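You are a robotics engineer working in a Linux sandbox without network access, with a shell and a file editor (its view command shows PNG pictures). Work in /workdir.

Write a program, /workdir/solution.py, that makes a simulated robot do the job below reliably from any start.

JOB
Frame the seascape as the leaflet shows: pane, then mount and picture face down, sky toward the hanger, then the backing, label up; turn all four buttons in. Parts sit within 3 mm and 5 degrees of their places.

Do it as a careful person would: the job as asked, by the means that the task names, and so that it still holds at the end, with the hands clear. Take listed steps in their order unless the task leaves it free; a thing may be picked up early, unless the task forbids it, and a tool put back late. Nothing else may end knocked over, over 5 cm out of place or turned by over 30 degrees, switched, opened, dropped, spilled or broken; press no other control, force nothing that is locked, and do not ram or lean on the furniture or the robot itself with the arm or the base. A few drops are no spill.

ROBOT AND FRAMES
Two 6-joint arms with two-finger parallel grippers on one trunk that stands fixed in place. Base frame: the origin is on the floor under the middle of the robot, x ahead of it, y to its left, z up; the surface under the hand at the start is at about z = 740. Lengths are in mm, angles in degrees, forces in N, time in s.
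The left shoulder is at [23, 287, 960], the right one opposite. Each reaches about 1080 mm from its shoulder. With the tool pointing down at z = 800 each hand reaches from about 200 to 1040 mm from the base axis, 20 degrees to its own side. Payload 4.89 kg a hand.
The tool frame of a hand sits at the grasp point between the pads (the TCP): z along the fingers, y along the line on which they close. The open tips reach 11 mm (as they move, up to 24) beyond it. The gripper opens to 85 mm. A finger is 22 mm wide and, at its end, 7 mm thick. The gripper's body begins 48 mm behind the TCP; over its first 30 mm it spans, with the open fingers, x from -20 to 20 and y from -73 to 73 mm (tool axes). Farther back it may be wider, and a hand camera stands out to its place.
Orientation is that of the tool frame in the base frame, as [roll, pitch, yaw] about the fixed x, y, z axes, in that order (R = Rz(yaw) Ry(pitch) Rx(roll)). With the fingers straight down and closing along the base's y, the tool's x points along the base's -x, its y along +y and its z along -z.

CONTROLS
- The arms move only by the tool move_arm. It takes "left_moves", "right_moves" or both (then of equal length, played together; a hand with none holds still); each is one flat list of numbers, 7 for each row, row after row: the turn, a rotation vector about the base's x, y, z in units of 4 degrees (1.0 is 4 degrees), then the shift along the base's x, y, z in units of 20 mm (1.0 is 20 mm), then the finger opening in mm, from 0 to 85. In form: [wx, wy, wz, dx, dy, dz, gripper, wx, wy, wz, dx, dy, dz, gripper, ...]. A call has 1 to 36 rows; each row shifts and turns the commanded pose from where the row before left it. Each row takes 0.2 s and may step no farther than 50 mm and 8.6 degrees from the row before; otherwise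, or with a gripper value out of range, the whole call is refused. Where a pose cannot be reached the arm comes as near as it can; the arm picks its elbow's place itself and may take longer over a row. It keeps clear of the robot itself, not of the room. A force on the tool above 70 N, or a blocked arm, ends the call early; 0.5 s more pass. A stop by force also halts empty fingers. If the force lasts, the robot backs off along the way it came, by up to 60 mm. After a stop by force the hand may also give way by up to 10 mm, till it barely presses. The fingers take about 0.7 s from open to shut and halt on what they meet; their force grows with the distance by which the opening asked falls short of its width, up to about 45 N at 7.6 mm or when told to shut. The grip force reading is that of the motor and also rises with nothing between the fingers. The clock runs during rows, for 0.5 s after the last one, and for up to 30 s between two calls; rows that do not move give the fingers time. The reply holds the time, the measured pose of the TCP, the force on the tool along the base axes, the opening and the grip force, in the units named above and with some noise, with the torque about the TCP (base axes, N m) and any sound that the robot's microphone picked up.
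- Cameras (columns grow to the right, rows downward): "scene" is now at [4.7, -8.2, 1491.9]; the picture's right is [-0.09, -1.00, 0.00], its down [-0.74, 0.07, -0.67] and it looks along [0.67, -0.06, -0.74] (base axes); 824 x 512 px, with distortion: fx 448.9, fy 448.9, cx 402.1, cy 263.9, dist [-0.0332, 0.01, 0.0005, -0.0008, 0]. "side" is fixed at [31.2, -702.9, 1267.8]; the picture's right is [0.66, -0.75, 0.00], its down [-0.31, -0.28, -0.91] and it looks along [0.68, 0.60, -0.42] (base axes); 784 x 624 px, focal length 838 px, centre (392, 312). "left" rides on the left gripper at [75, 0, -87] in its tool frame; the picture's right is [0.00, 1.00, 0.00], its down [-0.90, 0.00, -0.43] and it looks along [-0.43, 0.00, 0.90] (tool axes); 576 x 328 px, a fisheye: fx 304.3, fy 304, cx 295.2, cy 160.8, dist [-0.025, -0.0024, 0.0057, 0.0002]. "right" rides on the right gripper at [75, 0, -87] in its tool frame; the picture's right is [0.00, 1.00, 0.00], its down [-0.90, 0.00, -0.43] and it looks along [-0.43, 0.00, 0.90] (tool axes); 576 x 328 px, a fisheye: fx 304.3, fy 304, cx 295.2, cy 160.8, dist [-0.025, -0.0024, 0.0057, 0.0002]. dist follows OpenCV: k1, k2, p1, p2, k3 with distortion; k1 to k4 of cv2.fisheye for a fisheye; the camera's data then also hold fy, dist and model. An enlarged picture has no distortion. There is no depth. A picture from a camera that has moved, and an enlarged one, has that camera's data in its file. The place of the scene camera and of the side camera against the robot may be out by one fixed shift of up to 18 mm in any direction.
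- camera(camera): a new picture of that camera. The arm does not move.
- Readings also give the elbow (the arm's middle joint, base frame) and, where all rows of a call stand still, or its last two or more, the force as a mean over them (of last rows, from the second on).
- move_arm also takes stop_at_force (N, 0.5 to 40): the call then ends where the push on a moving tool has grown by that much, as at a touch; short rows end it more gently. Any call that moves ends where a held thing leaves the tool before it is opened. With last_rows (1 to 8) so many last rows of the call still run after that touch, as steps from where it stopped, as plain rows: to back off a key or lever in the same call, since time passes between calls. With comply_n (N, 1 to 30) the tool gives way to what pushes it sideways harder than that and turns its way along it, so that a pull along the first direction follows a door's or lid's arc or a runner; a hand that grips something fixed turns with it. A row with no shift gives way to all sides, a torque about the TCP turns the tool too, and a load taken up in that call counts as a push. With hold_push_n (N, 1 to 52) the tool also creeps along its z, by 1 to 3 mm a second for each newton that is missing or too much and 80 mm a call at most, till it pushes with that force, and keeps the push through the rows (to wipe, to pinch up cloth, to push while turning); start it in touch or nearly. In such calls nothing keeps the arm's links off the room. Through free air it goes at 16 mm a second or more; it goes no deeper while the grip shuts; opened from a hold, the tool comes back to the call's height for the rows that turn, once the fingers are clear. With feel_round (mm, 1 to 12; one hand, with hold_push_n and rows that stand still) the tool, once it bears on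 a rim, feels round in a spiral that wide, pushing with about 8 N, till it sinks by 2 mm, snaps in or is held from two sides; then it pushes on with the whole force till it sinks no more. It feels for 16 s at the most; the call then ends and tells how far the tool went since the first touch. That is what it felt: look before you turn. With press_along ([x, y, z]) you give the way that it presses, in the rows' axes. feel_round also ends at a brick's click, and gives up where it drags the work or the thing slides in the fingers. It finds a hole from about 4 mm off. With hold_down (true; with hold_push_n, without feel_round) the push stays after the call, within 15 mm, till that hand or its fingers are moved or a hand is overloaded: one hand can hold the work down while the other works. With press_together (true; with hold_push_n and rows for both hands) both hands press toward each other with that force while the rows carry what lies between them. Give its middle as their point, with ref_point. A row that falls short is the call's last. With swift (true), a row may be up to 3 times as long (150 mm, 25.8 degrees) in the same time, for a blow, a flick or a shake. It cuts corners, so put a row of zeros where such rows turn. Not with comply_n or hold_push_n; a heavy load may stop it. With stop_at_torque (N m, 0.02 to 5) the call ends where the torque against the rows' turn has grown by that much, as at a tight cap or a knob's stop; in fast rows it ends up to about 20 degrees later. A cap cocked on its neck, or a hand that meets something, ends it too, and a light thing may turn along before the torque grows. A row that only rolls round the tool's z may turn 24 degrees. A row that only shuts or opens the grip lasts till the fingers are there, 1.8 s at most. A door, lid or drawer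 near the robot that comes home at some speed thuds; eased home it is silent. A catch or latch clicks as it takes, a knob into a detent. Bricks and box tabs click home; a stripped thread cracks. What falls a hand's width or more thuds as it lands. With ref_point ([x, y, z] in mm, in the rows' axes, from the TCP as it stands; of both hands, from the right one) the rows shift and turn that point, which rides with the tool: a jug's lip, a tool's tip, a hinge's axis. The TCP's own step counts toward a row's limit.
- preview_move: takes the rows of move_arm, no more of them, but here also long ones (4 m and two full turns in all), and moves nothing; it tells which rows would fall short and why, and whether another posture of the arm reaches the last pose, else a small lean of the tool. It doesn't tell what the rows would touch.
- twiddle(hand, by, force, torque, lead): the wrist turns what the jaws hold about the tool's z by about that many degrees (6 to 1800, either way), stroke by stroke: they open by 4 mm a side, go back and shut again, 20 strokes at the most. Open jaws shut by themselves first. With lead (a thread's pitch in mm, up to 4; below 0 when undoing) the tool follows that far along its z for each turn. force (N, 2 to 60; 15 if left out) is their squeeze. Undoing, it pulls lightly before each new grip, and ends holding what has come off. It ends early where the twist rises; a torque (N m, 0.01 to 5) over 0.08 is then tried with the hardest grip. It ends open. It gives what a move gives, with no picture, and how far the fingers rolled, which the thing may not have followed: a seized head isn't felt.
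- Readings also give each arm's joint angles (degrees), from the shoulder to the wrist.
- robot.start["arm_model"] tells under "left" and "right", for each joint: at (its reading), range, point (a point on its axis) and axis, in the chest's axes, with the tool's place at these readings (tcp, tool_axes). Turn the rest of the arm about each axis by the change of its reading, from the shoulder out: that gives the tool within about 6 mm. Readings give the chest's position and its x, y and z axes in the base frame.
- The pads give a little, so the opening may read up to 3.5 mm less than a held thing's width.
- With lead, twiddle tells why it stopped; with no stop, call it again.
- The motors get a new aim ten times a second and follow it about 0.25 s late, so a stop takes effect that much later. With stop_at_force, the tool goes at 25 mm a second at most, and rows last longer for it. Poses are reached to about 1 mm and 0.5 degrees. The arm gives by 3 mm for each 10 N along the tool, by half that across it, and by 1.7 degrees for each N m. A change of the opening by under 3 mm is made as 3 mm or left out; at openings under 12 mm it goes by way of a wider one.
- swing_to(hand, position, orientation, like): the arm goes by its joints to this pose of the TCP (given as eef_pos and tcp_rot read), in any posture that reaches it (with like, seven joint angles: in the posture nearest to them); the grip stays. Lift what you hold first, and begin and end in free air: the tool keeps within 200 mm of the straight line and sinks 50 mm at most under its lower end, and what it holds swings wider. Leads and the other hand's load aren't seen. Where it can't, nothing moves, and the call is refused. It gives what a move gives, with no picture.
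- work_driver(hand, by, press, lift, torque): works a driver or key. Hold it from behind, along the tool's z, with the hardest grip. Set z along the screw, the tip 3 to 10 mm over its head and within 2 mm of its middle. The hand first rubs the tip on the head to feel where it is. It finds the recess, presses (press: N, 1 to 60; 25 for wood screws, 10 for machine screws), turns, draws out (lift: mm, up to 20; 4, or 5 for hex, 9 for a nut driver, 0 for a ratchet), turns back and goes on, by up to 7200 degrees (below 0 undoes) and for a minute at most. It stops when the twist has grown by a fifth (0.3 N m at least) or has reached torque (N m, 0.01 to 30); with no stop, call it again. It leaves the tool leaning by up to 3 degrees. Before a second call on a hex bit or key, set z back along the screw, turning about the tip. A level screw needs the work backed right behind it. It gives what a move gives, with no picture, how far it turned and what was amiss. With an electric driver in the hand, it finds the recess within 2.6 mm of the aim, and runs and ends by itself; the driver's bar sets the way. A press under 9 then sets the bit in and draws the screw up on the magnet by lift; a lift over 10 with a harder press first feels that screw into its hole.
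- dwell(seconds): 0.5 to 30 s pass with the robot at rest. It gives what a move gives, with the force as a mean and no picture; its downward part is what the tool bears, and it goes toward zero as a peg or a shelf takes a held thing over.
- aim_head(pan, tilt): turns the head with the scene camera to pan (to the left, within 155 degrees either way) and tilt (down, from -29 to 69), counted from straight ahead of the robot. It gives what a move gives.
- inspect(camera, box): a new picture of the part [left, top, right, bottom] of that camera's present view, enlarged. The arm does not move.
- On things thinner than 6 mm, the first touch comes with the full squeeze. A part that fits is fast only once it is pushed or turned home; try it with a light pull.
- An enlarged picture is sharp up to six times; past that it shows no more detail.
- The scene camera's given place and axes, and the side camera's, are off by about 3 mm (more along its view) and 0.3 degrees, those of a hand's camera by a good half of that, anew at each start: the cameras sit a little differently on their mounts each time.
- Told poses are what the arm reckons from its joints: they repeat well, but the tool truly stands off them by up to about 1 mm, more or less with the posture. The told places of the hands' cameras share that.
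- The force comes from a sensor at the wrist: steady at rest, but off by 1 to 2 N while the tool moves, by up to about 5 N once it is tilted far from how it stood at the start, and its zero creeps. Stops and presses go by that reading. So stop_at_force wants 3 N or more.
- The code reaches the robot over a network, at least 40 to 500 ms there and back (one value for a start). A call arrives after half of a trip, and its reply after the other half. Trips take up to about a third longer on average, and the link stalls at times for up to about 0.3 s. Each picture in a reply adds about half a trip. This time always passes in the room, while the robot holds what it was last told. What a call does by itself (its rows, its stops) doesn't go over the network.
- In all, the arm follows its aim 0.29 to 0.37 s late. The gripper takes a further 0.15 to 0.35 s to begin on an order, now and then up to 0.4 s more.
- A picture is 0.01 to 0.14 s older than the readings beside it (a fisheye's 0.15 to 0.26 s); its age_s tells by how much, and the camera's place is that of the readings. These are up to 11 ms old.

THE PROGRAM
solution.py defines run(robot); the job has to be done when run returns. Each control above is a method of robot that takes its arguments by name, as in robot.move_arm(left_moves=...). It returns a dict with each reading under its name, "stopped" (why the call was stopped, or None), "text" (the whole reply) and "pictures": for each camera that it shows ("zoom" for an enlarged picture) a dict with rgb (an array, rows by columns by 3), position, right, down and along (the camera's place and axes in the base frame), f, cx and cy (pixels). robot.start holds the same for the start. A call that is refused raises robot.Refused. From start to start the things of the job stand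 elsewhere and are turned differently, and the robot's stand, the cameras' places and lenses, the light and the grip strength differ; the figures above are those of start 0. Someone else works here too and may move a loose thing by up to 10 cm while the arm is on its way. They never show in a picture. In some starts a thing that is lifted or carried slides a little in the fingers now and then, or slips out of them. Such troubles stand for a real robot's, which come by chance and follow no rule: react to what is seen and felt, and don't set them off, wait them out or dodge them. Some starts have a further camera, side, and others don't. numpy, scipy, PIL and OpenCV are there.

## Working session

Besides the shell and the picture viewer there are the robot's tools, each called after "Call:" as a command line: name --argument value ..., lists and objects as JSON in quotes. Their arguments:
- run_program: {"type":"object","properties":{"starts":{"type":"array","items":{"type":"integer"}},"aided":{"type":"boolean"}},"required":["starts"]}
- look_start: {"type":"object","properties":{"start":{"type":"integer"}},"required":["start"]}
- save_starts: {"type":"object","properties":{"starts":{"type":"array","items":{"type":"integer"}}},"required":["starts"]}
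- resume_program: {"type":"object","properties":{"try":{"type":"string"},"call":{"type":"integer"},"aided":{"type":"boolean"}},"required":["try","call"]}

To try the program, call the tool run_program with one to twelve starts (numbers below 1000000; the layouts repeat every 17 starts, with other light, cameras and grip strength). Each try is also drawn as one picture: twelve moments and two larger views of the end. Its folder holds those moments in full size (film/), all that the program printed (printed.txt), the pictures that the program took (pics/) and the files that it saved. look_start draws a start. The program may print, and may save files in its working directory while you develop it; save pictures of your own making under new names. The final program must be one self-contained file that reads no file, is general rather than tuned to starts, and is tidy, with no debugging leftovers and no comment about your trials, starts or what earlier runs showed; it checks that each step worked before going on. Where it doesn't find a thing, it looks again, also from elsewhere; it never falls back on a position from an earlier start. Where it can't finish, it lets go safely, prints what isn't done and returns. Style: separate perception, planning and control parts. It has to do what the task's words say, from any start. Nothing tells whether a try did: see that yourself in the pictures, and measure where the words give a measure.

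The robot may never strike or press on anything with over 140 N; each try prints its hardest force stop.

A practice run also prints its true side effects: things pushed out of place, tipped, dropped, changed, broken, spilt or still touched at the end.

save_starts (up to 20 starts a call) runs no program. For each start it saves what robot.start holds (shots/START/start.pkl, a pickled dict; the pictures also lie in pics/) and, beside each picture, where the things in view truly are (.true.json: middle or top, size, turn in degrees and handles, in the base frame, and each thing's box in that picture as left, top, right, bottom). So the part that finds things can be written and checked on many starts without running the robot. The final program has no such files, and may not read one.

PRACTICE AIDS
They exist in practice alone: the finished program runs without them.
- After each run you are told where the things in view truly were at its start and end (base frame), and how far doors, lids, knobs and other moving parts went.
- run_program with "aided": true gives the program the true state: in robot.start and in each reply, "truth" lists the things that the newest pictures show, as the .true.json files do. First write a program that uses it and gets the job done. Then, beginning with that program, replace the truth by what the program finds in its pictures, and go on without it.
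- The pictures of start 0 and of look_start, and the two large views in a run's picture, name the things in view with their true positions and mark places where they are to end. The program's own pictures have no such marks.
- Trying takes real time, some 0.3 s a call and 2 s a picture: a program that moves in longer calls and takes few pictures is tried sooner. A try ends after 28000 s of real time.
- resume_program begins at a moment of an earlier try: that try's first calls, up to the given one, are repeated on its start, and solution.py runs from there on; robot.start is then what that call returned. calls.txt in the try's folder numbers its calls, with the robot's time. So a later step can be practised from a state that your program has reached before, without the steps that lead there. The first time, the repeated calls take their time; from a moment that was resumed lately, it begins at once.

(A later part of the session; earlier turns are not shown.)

```bash
cd /workdir && ls && cat build.sh && wc -l src/*.py && cat src/h_job.py
```

```text
base.py
build.sh
exp.py
exp_ladder.py
exp_slip.py
pics
runs
shots
solution.py
src
start0
tmp
#!/bin/bash
# usage: build.sh dev|final
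cd /workdir/src
P="a_geom.py b_view.py c1_boxes.py c2_find.py c3_held.py d_reach.py e_plan.py f_hand.py g_held.py h_job.py"
if [ "$1" = dev ]; then cat $P spy.py trace.py > ../solution.py; else cat $P | grep -v '^ *TRACE(' > ../solution.py; fi
cd ..; python3 -c "import ast;ast.parse(open('solution.py').read())" && wc -l solution.py
  134 src/a_geom.py
   85 src/b_view.py
  123 src/c1_boxes.py
   85 src/c2_find.py
   98 src/c3_held.py
   79 src/d_reach.py
  181 src/e_plan.py
  152 src/f_hand.py
  111 src/g_held.py
  306 src/h_job.py
    6 src/inject.py
   37 src/spy.py
   25 src/trace.py
 1422 total
# ======================================================================================
# The job
# ======================================================================================

def persist(step, *arguments):
    """Does a step, beginning it anew twice at most if it does not work."""
    for tries_left in (2, 1, 0):
        try:
            return step(*arguments)
        except Trouble as trouble:
            if not tries_left:
                raise
            print(f"Trying again: {trouble}")


class Job:
    def __init__(self, robot):
        self.link = Link(robot)
        self.hands = [Hand(self.link, side) for side in ("left", "right")]
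        self.scene = Camera(self.link, "scene")
        self.frame = None
        self.holders = {}
        self.waiting = list(THICKNESS)      # the sheets that are not yet in the frame
        self.buttons_in = False

    def run(self):
        persist(self.calibrate_cameras)
        for kind in list(self.waiting):
            hand = persist(self.lay, kind)
            persist(self.check_seat, hand, kind)
            self.waiting.remove(kind)
        persist(self.turn_buttons)

    def undone(self):
        return [f"the {kind} is not laid in" for kind in self.waiting] + (
            [] if self.buttons_in else ["the buttons are not all turned in"])

    def park(self):
        for hand in self.hands:
            hand.park()

    def other(self, hand):
        return self.hands[1 - self.hands.index(hand)]

    # ---- looking ----

    def views(self):
        """Pictures of the table: the head's first, and the hands' as long as more are wanted."""
        self.park()
        yield self.scene.whole()
        for hand in self.hands:
            for pose in lookouts(hand.reach):
                hand.travel(pose, 85.0)
                yield hand.camera.whole()
            hand.park()

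    def search_frame(self):
        for view in self.views():
            self.frame = find_frame(view)
            if self.frame is not None:
                return view
        raise Trouble("the frame is nowhere to be seen")

    def survey(self, kind):
        """Finds the frame, this sheet and what else stands about; returns the room to move in."""
        overview = self.search_frame()
        empty = [self.holders[k] for k in self.holders if k not in self.waiting]
        for view in itertools.chain([overview], self.views()):
            found = find_sheets(view, self.waiting, self.frame, empty)
            TRACE('survey', found)
            if kind in found and found[kind][1] > 0.86:
                self.holders.update({k: pose for k, (pose, _) in found.items()})
                holders = list(self.holders.values())
                others = [self.holders[k] for k in self.holders if k in self.waiting and k != kind]
                standing = others + [self.holders[kind]]
                obstacles = find_obstacles(overview, self.frame, holders, standing)
                return Room(obstacles, holders, others)
        raise Trouble(f"the {kind} is not seen standing in a holder")

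    def frame_in(self, camera, margin=25.0):
        """A close picture of the frame and its pose in it, None if it is not where it was."""
        view = camera.close_up(apply(self.frame, box_corners(FRAME_BOX, margin)), 0.0)
        return view, fit_box(view, FRAME_BOX, self.frame)

    def look_at_frame(self, hand, heading=None):
        """Measures the frame from above with this hand's camera, and returns the picture."""
        for _ in range(3):
            heading = yaw_of(hand.pose @ DOWN) if heading is None else heading
            hand.travel(looking_down(hand.reach, self.frame, heading), 85.0)
            view, frame = self.frame_in(hand.camera)
            TRACE('frame', hand.side, frame)
            if frame is not None:
                self.frame = frame
                return view
            self.search_frame()
        raise Trouble("the frame could not be measured")

    def calibrate_cameras(self):
        """Finds each camera's mounting error from its views of the frame."""
        self.search_frame()
        x, y, z = self.frame[:3, 3] - self.scene.eye
        self.link.call("aim_head", pan=float(np.degrees(np.arctan2(y, x))),
                       tilt=float(np.degrees(np.arctan2(-z, np.hypot(x, y)))))
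        self.search_frame()
        corners, frames = apply(self.frame, box_corners(FRAME_BOX, 25.0)), []
        for hand in self.hands:
            views, ahead = [], hand.reach.azimuth(self.frame @ DOWN)
            for heading in ahead + np.sign(hand.reach.base[1]) * np.array([-90.0, 0.0, 90.0]):
                hand.travel(looking_down(hand.reach, self.frame, heading), 85.0)
                views.append(hand.camera.close_up(corners, 0.0))
            hand.park()
            guess = find_frame(views[1])
            result = None if guess is None else calibrate(views, guess)
            if result is None:
                raise Trouble(f"the {hand.side} camera's views of the frame do not agree")
            hand.camera.correction = result[0]
            frames.append(result[1])
            TRACE('frame', hand.side, result[1])
        view, seen = self.frame_in(self.scene, 10.0)
        if seen is None or distance(*frames) > 6.0 or distance(seen, self.frame) > 4.0:
            raise Trouble("the frame moved while the cameras were being calibrated")
        x, y, yaw = planar(inverse(frames[0]) @ frames[1]) / 2
        self.frame = frames[0] @ at(x, y) @ turn(z=yaw)
        correction = register(view, self.frame, seen)
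        if correction is None:
            raise Trouble("the head's camera does not show the frame clearly")
        self.scene.correction = correction

    # ---- laying the sheets ----

    def draw_frame_near(self, room, place):
        """Slides the empty frame to this place by one of its rails."""
        def worth(choice):
            hand, rail = choice
            grip = rail_grips(self.frame)[rail]
            return min(hand.reach.spare(grip), room.clearances(grip[None, :3, 3])[0][0] - 60.0)

        hand, rail = max(itertools.product(self.hands, range(3)), key=worth)
        shift = (place - self.frame)[:2, 3]
        self.look_at_frame(hand)
        grip = rail_grips(self.frame)[rail]
        grip = grip @ hand.reach.easier_way_round(grip)
        hand.travel(at(z=40.0) @ grip, 56.0)
        if hand.shift(z=-40.0, stop_at_force=5.0):
            raise Trouble("the fingers did not get astride the frame's rail")
        hand.grip(20.0)
        hand.shift(*shift, speed=40.0)
        hand.grip(56.0)

    def take(self, hand, kind):
        """Measures the holder from above and grips its sheet in the middle of the top edge."""
        grip = at(z=HEIGHT - GRIP_DEPTH[kind]) @ DOWN
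        flip = hand.reach.easier_way_round(self.holders[kind] @ grip, self.frame @ grip)
        above = self.holders[kind] @ at(z=TRAVEL_Z - TABLE) @ DOWN @ flip @ at(15.0)
        hand.travel(hand.reach.drawn_in(above), 85.0)
        view = hand.camera.close_up(apply(self.holders[kind], box_corners(HOLDER_BOX)), 30.0)
        holder = fit_box(view, HOLDER_BOX, self.holders[kind], (14.0, 10.0, 5.0, 2.0))
        TRACE('holder', kind, holder)
        if holder is None:
            raise Trouble(f"the {kind}'s holder is not where it was seen")
        self.holders[kind] = holder
        held = HeldSheet(hand, [self.scene, self.other(hand).camera], kind, grip @ flip)
        tool = hand.reach.leaned(holder @ at(z=HOLDER_BOX[2]), held.grip)
        hand.opening = 36.0
        hand.go([tool @ at(z=-GRIP_DEPTH[kind] - 32.0)])
        if hand.follow([tool], speed=25.0, stop_at_force=5.0):
            raise Trouble(f"the fingers did not get astride the {kind}")
        hand.grip(0.0)
        if not 0.5 < hand.gap < THICKNESS[kind] + 2.5:
            hand.grip(36.0)
            raise Trouble(f"the fingers did not close on the {kind}")
        return held

    def follow_frame(self, held):
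        """Measures the frame again while a sheet is held over it."""
        for camera in (held.hand.camera, *held.cameras):
            _, frame = self.frame_in(camera)
            TRACE('frame', camera.name, frame)
            if frame is not None:
                return frame
        for camera in held.cameras:
            frame = find_frame(camera.whole())
            if frame is not None:
                return frame
        raise Trouble("the frame was lost from sight")

    def bring_to_frame(self, held, room):
        """Carries the sheet to the frame and stands it in the rabbet."""
        place = carried(planar(held.pose))
        held.move([place], speed=30.0)
        held.secure(place, room, self.frame)
        for _ in range(6):
            goals = entry_places(self.frame, held.kind)
            route = plan_route(room, held.hand.reach, held.grip, held.pose, goals)
            held.carry(route, room, self.frame)
            before, self.frame = self.frame, self.follow_frame(held)
            moved = np.abs(apply(self.frame, FOOT) - apply(before, FOOT)).max()
            if moved < 8.0 and held.stand_in(self.frame):
                return
        raise Trouble(f"the {held.kind} does not enter the rabbet")

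    def lay(self, kind):
        """Takes a sheet from its holder and lays it in the frame; returns the hand that did it."""
        reaches = [hand.reach for hand in self.hands]
        room = self.survey(kind)
        if len(self.waiting) == len(THICKNESS):
            crowded = room.with_standing(self.holders[kind])
            place = plan_frame_place(crowded, reaches, self.frame)
            if distance(place, self.frame) > 0.0:
                self.draw_frame_near(crowded, place)
                room = self.survey(kind)
        top_edge = self.holders[kind] @ at(z=HEIGHT) @ DOWN
        hand = max(self.hands, key=lambda h: h.reach.spare(top_edge))
        watcher = self.other(hand)
        watcher.travel(looking_across(watcher.reach, self.frame), 85.0)
        held = self.take(hand, kind)
        try:
            self.bring_to_frame(held, room)
        except Trouble:
            held.set_down()
            raise
        held.let_down()
        return hand

    def check_seat(self, layer, kind):
        """Checks by touch and sight that a sheet lies flat in the rabbet; nudges it off a rail."""
        def ease(choice):
            hand, spots = choice
            return min(15.0, *(spare_at_spot(hand.reach, self.frame @ at(*s)) for s in spots))

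        hand, corners = max(itertools.product((layer, self.other(layer)), DIAGONALS), key=ease)
        self.other(hand).park()
        view = self.look_at_frame(hand)
        TRACE('laid', kind, view, self.frame)
        top = floor_of(kind) + THICKNESS[kind]
        errors = np.array([hand.feel(self.frame @ at(*spot, top)) for spot in corners])
        TRACE('seat', kind, errors)
        if errors.min() < -2.5:
            raise Trouble(f"the {kind} is not felt in the rabbet")
        if errors.max() > 2.5 or np.ptp(errors) > 1.3:
            for place in nudge_places(self.frame, corners[errors.argmax()]):
                if spare_at_spot(hand.reach, place) > 5.0:
                    hand.feel(place)
                    hand.shift(z=0.6)
                    hand.shift(*(-NUDGE * place[:3, 1]), speed=8.0)
            raise Trouble(f"the {kind} did not lie flat in the rabbet")
        if not looks_laid(view, self.frame, kind):
            raise Trouble(f"the {kind} does not show the side that has to be up")

    # ---- the buttons ----

    def turn_button(self, hand, pivot, angle):
        """Turns one button to its stop by its fin, pressing on it so that the frame stays put."""
        start, end = (fin_grip(self.frame, pivot, a) for a in (angle, 90.0))
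        start = start @ hand.reach.easier_way_round(start, end)
        hand.travel(at(z=25.0) @ start, 20.0)
        if hand.shift(z=-25.0, speed=25.0, stop_at_force=5.0):
            return
        hand.grip(0.0)
        if hand.gap > 1.5:
            hand.press(15.0)
            axis, pressed = self.frame @ at(*pivot), hand.pose
            turns = np.sign(pivot[0] * pivot[1]) * np.linspace(0.0, 91.0 - angle, 24)[1:]
            arc = [axis @ turn(z=t) @ inverse(axis) @ pressed for t in turns]
            hand.follow(arc, hold_push_n=15.0)
            hand.shift(z=5.0)
        hand.grip(16.0)

    def turn_buttons(self):
        """Turns buttons in until a picture shows all four turned."""
        def spare(hand, pivot):
            return spare_at_button(hand.reach, self.frame, pivot)

        hand = max(self.hands, key=lambda h: min(spare(h, pivot) for pivot in PIVOTS))
        self.other(hand).park()
        for swing in itertools.islice(itertools.cycle((0.0, 0.0, 0.0, 0.0, 0.0, 50.0, -50.0)), 14):
            view = self.look_at_frame(hand, hand.reach.azimuth(self.frame @ DOWN) + swing)
            angles = {pivot: button_angle(view, self.frame, pivot) for pivot in PIVOTS}
            TRACE('buttons', angles)
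            still_out = [p for p, angle in angles.items() if angle is not None and angle < 79.0]
            if still_out:
                pivot = max(still_out, key=lambda p: spare(hand, p))
                if spare(hand, pivot) < min(14.0, spare(self.other(hand), pivot)):
                    hand.park()
                    hand = self.other(hand)
                else:
                    self.turn_button(hand, pivot, angles[pivot] if angles[pivot] > 10.0 else 0.0)
            elif None not in angles.values():
                self.buttons_in = True
                return
        raise Trouble("a button does not turn in")


def run(robot):
    job = Job(robot)
    try:
        job.run()
    except Trouble as trouble:
        print(f"Stopped: {trouble}.")
    for hand in job.hands:
        try:
            hand.park()
        except Trouble as trouble:
            print(f"Not parked: {trouble}.")
    undone = job.undone()
    print("Not done: " + "; ".join(undone) + "." if undone else "The seascape is framed.")
```

```bash
cd /workdir && head -80 runs/017_start56/trace.txt; cat runs/017_start56/printed.txt | head -50
```

```text
#15 frame left [0.1 0.9 -0.1]
#22 frame right [0.0 -1.4 0.3]
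#24 survey mount 1.00[-1 -2 1] seascape 1.00[-2 2 -2] backing 0.98[2 0 -3] pane 1.00[0 2 2]
#26 frame left [-0.3 0.8 -0.0]
#34 survey mount 1.00[-1 -2 1] seascape 1.00[-2 2 -2] backing 0.98[2 0 -3] pane 1.00[0 2 2]
#37 holder pane [2.3 0.3 0.5]
#42 look pane scene face 0.73 [-3.0 -1.5 -0.2] sc 0.78 true [-3.4 -0.4 0.6] gap 2.0
#44 look pane scene face 0.72 [-3.5 -1.5 -0.2] sc 0.78 true [-3.6 -0.2 -0.5] gap 2.0
#46 look pane scene face 0.72 [-3.0 -1.5 -0.2] sc 0.83 true [-3.0 -0.1 -0.6] gap 2.0
#48 look pane scene face 0.69 [-3.0 -1.5 -0.2] sc 0.84 true [-3.2 -0.3 -0.2] gap 2.0
#50 look pane scene face 0.67 [-3.5 -1.5 -0.2] sc 0.79 true [-3.5 -0.1 -0.4] gap 2.0
#52 look pane scene face 0.60 [-4.0 -1.5 -0.2] sc 0.78 true [-3.7 0.8 -0.6] gap 2.0
#54 look pane left face 0.65 [-3.0 1.5 0.8] sc 0.66 true [-4.1 0.5 0.1] gap 2.0
#56 look pane left face 0.74 [-1.0 0.5 0.0] sc 0.72 true [-3.3 1.2 -0.3] gap 2.0
#58 look pane left face 0.78 [-1.5 -2.0 0.0] sc 0.72 true [-3.7 0.9 -2.2] gap 2.0
#60 look pane left face 0.82 [-1.5 -1.5 0.0] sc 0.68 true [-3.2 1.0 -2.1] gap 2.0
#62 look pane left face 0.83 [-2.0 -1.5 0.0] sc 0.72 true [-3.3 1.1 -2.6] gap 2.0
#63 frame right [-0.3 -1.1 0.2]
#65 touch pane True [10.8 10.8]
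#66 look pane left face 0.90 [-2.0 -1.0 0.0] sc 0.77 true [-2.6 0.5 -1.8] gap 2.0
#69 look pane left face 0.83 [-2.0 -1.5 0.0] sc 0.73 true [-2.9 1.1 -2.8] gap 2.0
#70 frame right [0.0 -0.9 0.4]
#72 touch pane True [2.8 2.2]
#73 look pane left face 0.89 [-2.0 -2.0 0.0] sc 0.80 true [-3.7 1.1 -2.3] gap 2.0
#85 frame right [-0.5 -1.2 0.4]
#85 laid pane border [0.09 0.10 0.04] mid [0.06 0.08 0.17] ring [0.06 0.08 0.13] true [-0.5 -0.1 14.0] tilt 0
#92 seat pane [-1.3 -1.1]
#95 survey mount 1.00[-1 -2 1] seascape 1.00[-2 2 2] backing 0.98[2 0 -3]
#98 holder mount [1.3 -0.2 -0.2]
#103 look mount scene face 0.70 [-0.5 -0.5 0.0] sc 0.90 true [-1.4 0.2 0.1] gap 1.3
#105 look mount scene face 0.69 [0.0 -1.0 0.0] sc 0.90 true [-1.8 0.5 -0.3] gap 1.3
#107 look mount scene face 0.69 [0.0 -1.0 0.0] sc 0.90 true [-1.8 1.1 -0.6] gap 1.3
#109 look mount scene face 0.73 [0.0 -0.5 0.0] sc 0.93 true [-1.9 0.2 0.3] gap 1.3
#111 look mount scene face 0.74 [0.0 -0.5 0.0] sc 0.94 true [-1.7 0.5 -0.6] gap 1.3
#113 look mount scene face 0.71 [0.0 -0.5 0.0] sc 0.93 true [-1.1 0.6 -0.5] gap 1.3
#115 look mount scene face 0.64 [-0.5 -0.0 -0.2] sc 0.91 true [-1.1 -0.3 -0.5] gap 1.3
#117 look mount right face 0.69 [-1.0 0.5 0.0] sc 0.87 true [-0.8 -0.4 0.1] gap 1.3
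#119 look mount right face 0.77 [-0.5 0.0 0.0] sc 0.87 true [-1.4 -0.7 -0.1] gap 1.3
#121 look mount right face 0.82 [-1.0 0.0 0.0] sc 0.86 true [-1.7 -0.0 -0.5] gap 1.3
#123 look mount right face 0.86 [-1.5 0.5 0.0] sc 0.87 true [-1.5 0.0 -0.3] gap 1.3
#124 frame left [-0.3 0.8 0.0]
#126 touch mount True [0.4 0.1]
#138 frame left [-0.1 1.0 0.0]
#138 laid mount border [0.24 0.06 0.19] mid [0.06 0.08 0.19] ring [0.07 0.10 0.11] true [-1.4 -1.0 16.0] tilt 0
#143 seat mount [0.4 0.2]
#146 survey seascape 1.00[-2 2 2] backing 1.00[2 0 -3]
#149 holder seascape [1.0 0.1 0.4]
#154 look seascape scene face 0.81 [-2.0 -1.0 0.0] sc 0.86 true [-1.4 -1.1 0.0] gap 2.0
#156 look seascape scene face 0.80 [-2.0 -0.5 0.0] sc 0.86 true [-1.7 -0.3 0.2] gap 2.0
#158 look seascape scene face 0.79 [-1.5 -0.5 0.0] sc 0.87 true [-1.4 -1.0 -0.3] gap 2.0
#160 look seascape scene face 0.78 [-1.0 -0.5 0.0] sc 0.86 true [-1.1 -0.8 0.1] gap 2.0
#162 look seascape scene face 0.77 [-1.0 -0.5 0.0] sc 0.87 true [-0.8 -0.1 -0.3] gap 2.0
#164 look seascape scene face 0.78 [-1.0 0.0 0.0] sc 0.86 true [-1.6 -0.4 -0.1] gap 2.0
#166 look seascape scene face 0.75 [-1.5 -0.5 0.0] sc 0.84 true [-1.5 -0.3 -0.1] gap 2.0
#168 look seascape scene face 0.61 [-2.0 -1.0 0.0] sc 0.83 true [-0.9 0.7 0.4] gap 2.0
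#170 look seascape left face 0.76 [0.0 1.5 0.5] sc 0.74 true [-0.7 0.7 -0.1] gap 2.0
#172 look seascape left face 0.81 [0.0 1.0 0.5] sc 0.77 true [-0.6 0.6 -0.3] gap 2.0
#173 frame right [-0.1 -1.3 0.3]
#175 touch seascape True [0.0 0.0]
#187 frame right [-0.1 -1.3 0.2]
#187 laid seascape border [0.24 0.03 0.63] mid [0.24 0.03 0.64] ring [0.24 0.03 0.64] true [0.0 -0.7 17.0] tilt 0
Stopped: the right hand did not arrive: out of reach.
Not done: the seascape is not laid in; the backing is not laid in; the buttons are not all turned in.
```

```bash
cd /workdir && cat src/a_geom.py src/b_view.py src/c1_boxes.py
```

```text
"""Frames the seascape: pane, mount, picture and backing go in, then the buttons are turned.

Each sheet is taken from its holder by the top edge, carried low over the table, stood in the
rabbet against the wall opposite the hanger and lowered on one finger, like a ladder.

Poses are 4 x 4 matrices; lengths are in mm and angles in degrees. The axes of the things:
  frame   origin under its middle on the table, y toward the hanger, z up
  holder  origin under its middle on the table, x along the slot, y the way its sheet faces
  sheet   origin at the middle of its foot, y out of the face that ends down, z to the top edge
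"""
import functools
import itertools

import cv2
import numpy as np
from scipy import ndimage, optimize
from scipy.spatial.transform import Rotation

# ======================================================================================
# Dimensions and geometry
# ======================================================================================

TABLE = 740.0
FRAME_BOX = np.array([121.0, 96.0, 22.0])   # half length, half width, height
RABBET = np.array([91.0, 66.0])             # half length and half width of the opening
LIP = 13.0                                  # height of the ledge that bears the pane
PIVOTS = [(55.0, 76.0), (-55.0, 76.0), (-55.0, -76.0), (55.0, -76.0)]
FIN_RADIUS, FIN_TOP, PLATE_TOP = 18.0, 36.0, 24.0
HOLDER_BOX = np.array([55.0, 30.0, 8.0])    # the holder's base; the sheet stands on it
HOLDER_TOP = 26.0
HALF, HEIGHT = 90.0, 130.0                  # half length and height of a sheet
THICKNESS = {"pane": 2.0, "mount": 1.5, "seascape": 1.5, "backing": 3.0}   # in laying order

DOWN = np.diag([-1.0, 1.0, -1.0, 1.0])      # fingers down, closing along y

CELL = 4.0                                  # cell size of the plan of the table
PLAN_X, PLAN_Y = np.arange(250.0, 1150.0, CELL), np.arange(-700.0, 700.0, CELL)


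def at(x=0.0, y=0.0, z=0.0):
    pose = np.eye(4)
    pose[:3, 3] = x, y, z
    return pose


def turn(x=0.0, y=0.0, z=0.0):
    """The turn by a rotation vector."""
    pose = np.eye(4)
    pose[:3, :3] = Rotation.from_rotvec([x, y, z], degrees=True).as_matrix()
    return pose


def on_table(x, y, yaw):
    return at(x, y, TABLE) @ turn(z=yaw)


def yaw_of(pose):
    return np.degrees(np.arctan2(pose[1, 0], pose[0, 0]))


def planar(pose):
    return np.array([pose[0, 3], pose[1, 3], yaw_of(pose)])


def inverse(pose):
    return np.linalg.inv(pose)


def apply(pose, points):
    return np.asarray(points, float) @ pose[:3, :3].T + pose[:3, 3]


def wrap(angle):
    return (angle + 180.0) % 360.0 - 180.0


def unit(vector):
    return vector / np.linalg.norm(vector, axis=-1, keepdims=True)


def distance(a, b):
    return np.linalg.norm(a[:3, 3] - b[:3, 3])


def spin(a, b):
    """The rotation vector that turns one pose's axes into the other's."""
    return Rotation.from_matrix(b[:3, :3] @ a[:3, :3].T).as_rotvec(degrees=True)


def lattice(xs, ys, zs):
    """All points with these coordinates, as a list."""
    return np.stack(np.meshgrid(xs, ys, zs, indexing="ij"), -1).reshape(-1, 3).astype(float)


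def box_corners(box, margin=0.0):
    half_x, half_y = box[0] + margin, box[1] + margin
    return lattice([-half_x, half_x], [-half_y, half_y], [0.0, box[2]])


def span(half, step=12.0):
    return np.linspace(-half, half, 1 + round(2 * half / step))


def rim_of(half_x, half_y, z):
    return np.vstack([lattice(span(half_x, 24.0), [-half_y, half_y], [z]),
                      lattice([-half_x, half_x], span(half_y, 24.0), [z])])


def plan_points(height):
    """The plan's cells as points at this height over the table."""
    return lattice(PLAN_X, PLAN_Y, [TABLE + height]).reshape(len(PLAN_X), len(PLAN_Y), 3)


def within(points, half_x, half_y):
    return (np.abs(points[..., 0]) < half_x) & (np.abs(points[..., 1]) < half_y)


def floor_of(kind):
    """Height over the table of what this sheet is to lie on."""
    order = list(THICKNESS)
    return LIP + sum(THICKNESS[k] for k in order[:order.index(kind)])


def button_pose(frame, pivot, angle):
    """The pose of a button that is turned in by this angle: at its pivot, x along its arm."""
    outward, sense = np.sign(pivot[0]), np.sign(pivot[0] * pivot[1])
    return frame @ at(*pivot) @ turn(z=90.0 * (1.0 + outward) + sense * angle)


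def tip_reach(gap):
    """How far the fingertips stand beyond the TCP at this opening."""
    return np.interp(gap, [0, 20, 40, 60, 85], [24.2, 24.5, 22.8, 19.1, 11.3])


# ======================================================================================
# Perception
# ======================================================================================

class View:
    """A picture with its camera; `correction` is the known error of the camera's told pose."""

    def __init__(self, picture, correction=np.eye(4)):
        self.picture = picture
        self.rgb = np.asarray(picture["rgb"], np.float32)
        self.told = at(*picture["position"])
        self.told[:3, :3] = np.column_stack([picture[k] for k in ("right", "down", "along")])
        self.pose = self.told @ correction
        self.f = picture["f"]
        self.size = np.array(self.rgb.shape[1::-1], float)

    @property
    def eye(self):
        return self.pose[:3, 3]

    def project(self, points, pose=None):
        """Pixels of these points, for the camera where it is or at another pose."""
        local = apply(inverse(self.pose if pose is None else pose), points)
        depth = np.where(local[..., 2] > 1.0, local[..., 2], np.nan)
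        x, y = local[..., 0] / depth, local[..., 1] / depth
        k, r2 = self.picture.get("dist"), x * x + y * y
        if self.picture.get("model") == "fisheye":
            r = np.sqrt(r2) + 1e-12
            a = np.arctan(r)
            scale = a * (1 + k[0] * a**2 + k[1] * a**4 + k[2] * a**6 + k[3] * a**8) / r
            x, y = x * scale, y * scale
        elif k is not None:
            scale = 1 + k[0] * r2 + k[1] * r2**2 + k[4] * r2**3
            x, y = (x * scale + 2 * k[2] * x * y + k[3] * (r2 + 2 * x * x),
                    y * scale + k[2] * (r2 + 2 * y * y) + 2 * k[3] * x * y)
        return np.stack([self.picture["cx"] + self.f * x,
                         self.picture["cy"] + self.picture.get("fy", self.f) * y], -1)

    def colours(self, points):
        """The colours seen at these points; NaN outside the picture."""
        pixels = self.project(points)
        inside = np.all((pixels > 1.0) & (pixels < self.size - 1.0), -1)
        u, v = np.moveaxis(np.where(inside[..., None], pixels - 0.5, 0.0), -1, 0)
        rgb = np.stack([ndimage.map_coordinates(self.rgb[..., c], [v, u], order=1)
                        for c in range(3)], -1)
        rgb[~inside] = np.nan
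        return rgb

    def table_colour(self):
        rgb = self.colours(plan_points(0.0)[::3, ::3])
        green = (rgb[..., 1] > 1.12 * rgb[..., 0]) & (rgb[..., 1] > rgb[..., 2])
        return np.median(rgb[green], 0) if green.any() else self.rgb.mean((0, 1))

    def tints(self, points):
        """How much redder, bluer and lighter than the table these points look (logarithms)."""
        ratios = (self.colours(points) + 1.0) / self.table_colour
        red, green, blue = np.moveaxis(np.log(ratios), -1, 0)
        return red - green, blue - green, green


def is_wood(red, blue, light):
    return (red - blue > 0.4) & (red > 0.3)


def is_white(red, blue, light):
    return (np.abs(red - 0.24) < 0.12) & (np.abs(blue - 0.09) < 0.1) & (light > -0.1)


def is_sky(red, blue, light):
    return (blue > 0.13) & (blue > red) & (light > 0.0)


def is_brass(red, blue, light):
    return (blue < -0.45) & (red > 0.15)


def is_table(red, blue, light):
    return (np.abs(red) < 0.12) & (np.abs(blue) < 0.12)


def not_(test):
    return lambda *tints: ~test(*tints)


def warmth(rgb):
    """Above zero on wood, below it on the green table, whatever the light."""
    return (rgb[..., 0] - rgb[..., 1]) / (rgb.sum(-1) + 30.0)


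def peak(values):
    """Index of each row's highest value, to a fraction, and that value."""
    rows, best = np.arange(len(values)), values[:, 1:-1].argmax(1) + 1
    before, top, after = (values[rows, best + k] for k in (-1, 0, 1))
    bend = np.maximum(2 * top - before - after, 1e-9)
    return best + np.clip((after - before) / (2 * bend), -1.0, 1.0), top


class Outline:
    """Where a view shows the outline of a wooden box that stands near the given pose."""

    ROUNDING = 1.5

    def __init__(self, view, box, pose, search):
        self.view = view
        eye = apply(inverse(pose), view.eye)
        points, tangents, normals, sides = self._silhouette(box, eye)
        across = np.linspace(-search - 2.0, search + 2.0, 81)
        samples = (points[:, None, None] + across[:, None, None] * normals[:, None, None]
                   + np.linspace(-2.0, 2.0, 5)[:, None] * tangents[:, None, None])
        profiles = warmth(view.colours(apply(pose, samples)).mean(2))
        blur = max(0.5, search / 10.0, np.linalg.norm(eye) / view.f) / (across[1] - across[0])
        falls = -ndimage.gaussian_filter1d(profiles, blur, order=1, mode="nearest") * blur * 2.5
        index, contrast = peak(np.nan_to_num(falls))
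        offsets = np.interp(index, np.arange(len(across)), across)
        found = (contrast > 0.04) & (np.abs(offsets) < search + 1.0)
        self.wanted = np.bincount(sides, minlength=4)
        self.points, self.sides = points[found], sides[found]
        edge = (points + offsets[:, None] * normals)[found]
        self.pixels = view.project(apply(pose, edge))
        step = view.project(apply(pose, edge + normals[found])) - self.pixels
        along = unit(view.project(apply(pose, edge + tangents[found])) - self.pixels)
        across_edge = along[:, ::-1] * [1.0, -1.0]
        self.gauge = across_edge / np.sum(across_edge * step, -1, keepdims=True)

    def _silhouette(self, box, eye):
        """Points on the box's silhouette, the directions along and across it, and their sides."""
        parts = []
        for side, (axis, sign) in enumerate(itertools.product((0, 1), (1.0, -1.0))):
            outward, tangent = sign * np.eye(3)[axis], np.eye(3)[1 - axis]
            offset = box[axis] - self.ROUNDING
            flank = (eye @ outward - offset) / eye[2] * box[2]   # how wide the side face looks
            level = self.ROUNDING if flank > 0.0 else box[2] - self.ROUNDING
            spots = np.linspace(5.0 - box[1 - axis], box[1 - axis] - 5.0, 24)
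            spots = spots[(np.abs(spots) > 13.0) & (not 0.7 < flank < 3.5)]
            core = offset * outward + spots[:, None] * tangent + [0.0, 0.0, level]
            normal = unit(np.cross(tangent, core - eye))
            normal *= np.sign(normal @ outward)[:, None]
            parts.append((core + self.ROUNDING * normal, np.tile(tangent, (len(core), 1)), normal,
                          np.full(len(core), side)))
        return [np.concatenate(part) for part in zip(*parts)]

    def misses(self, pose, correction=None):
        """By how many mm the box at this pose misses each point that was found."""
        camera = None if correction is None else self.view.told @ correction
        return np.sum((self.view.project(apply(pose, self.points), camera) - self.pixels)
                      * self.gauge, -1)

    def support(self, pose, correction=None):
        """For each side, the part of it that is seen where this pose puts it."""
        close = np.abs(self.misses(pose, correction)) < 1.0
        return np.bincount(self.sides[close], minlength=4) / np.maximum(self.wanted, 1)


def robust_fit(misses, start, scale, prior=0.0):
    """The values that make most misses small; `prior` weighs each value's distance from zero."""
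    def residuals(q):
        miss = np.nan_to_num(misses(q))
        softened = np.sign(miss) * scale * np.sqrt(np.log1p((miss / scale) ** 2))
        return np.concatenate([softened, prior * q])

    return optimize.least_squares(residuals, start).x


def fit_box(view, box, guess, searches=(12.0, 8.0, 4.0, 2.0)):
    """The pose on the table of a wooden box near the guess, or None if its outline is not seen."""
    place = planar(guess)
    for search in searches:
        outline = Outline(view, box, on_table(*place), search)
        if len(outline.points) < 10:
            return None
        place = robust_fit(lambda q: outline.misses(on_table(*q)), place, search / 4.0)
    support = outline.support(on_table(*place))
    seen = support.reshape(2, 2).max(1).min() > 0.25 and support.sum() > 1.0
    return on_table(*place) if seen else None


def calibrate(views, guess):
    """A hand camera's mounting error and the frame's pose, from views at several headings."""
    def unpack(q):
        return at(*q[:3]) @ turn(*q[3:6]), on_table(*q[6:])

    def misses(q):
        return np.concatenate([o.misses(*unpack(q)[::-1]) for o in outlines])

    prior = np.array([0.3, 0.3, 0.3, 4.0, 4.0, 4.0, 0.0, 0.0, 0.0])
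    state = np.concatenate([np.zeros(6), planar(guess)])
    for search in (12.0, 5.0, 2.0, 2.0):
        correction, frame = unpack(state)
        outlines = [Outline(View(v.picture, correction), FRAME_BOX, frame, search) for v in views]
        state = robust_fit(misses, state, search / 4.0, prior)
    correction, frame = unpack(state)
    if min(o.support(frame, correction).mean() for o in outlines) < 0.35:
        return None
    return correction, frame


def register(view, frame, seen):
    """The correction that makes a fixed camera show the frame where it is, not where it is seen."""
    shift = seen[:3, 3] - frame[:3, 3]
    correction = inverse(view.told) @ at(*-shift) @ view.pose
    for search in (8.0, 4.0, 2.0):
        outline = Outline(View(view.picture, correction), FRAME_BOX, frame, search)
        shift = robust_fit(lambda q: outline.misses(frame, at(*q)), correction[:3, 3], search / 4.0)
        correction = at(*shift)
    return correction if outline.support(frame, correction).mean() > 0.4 else None
```

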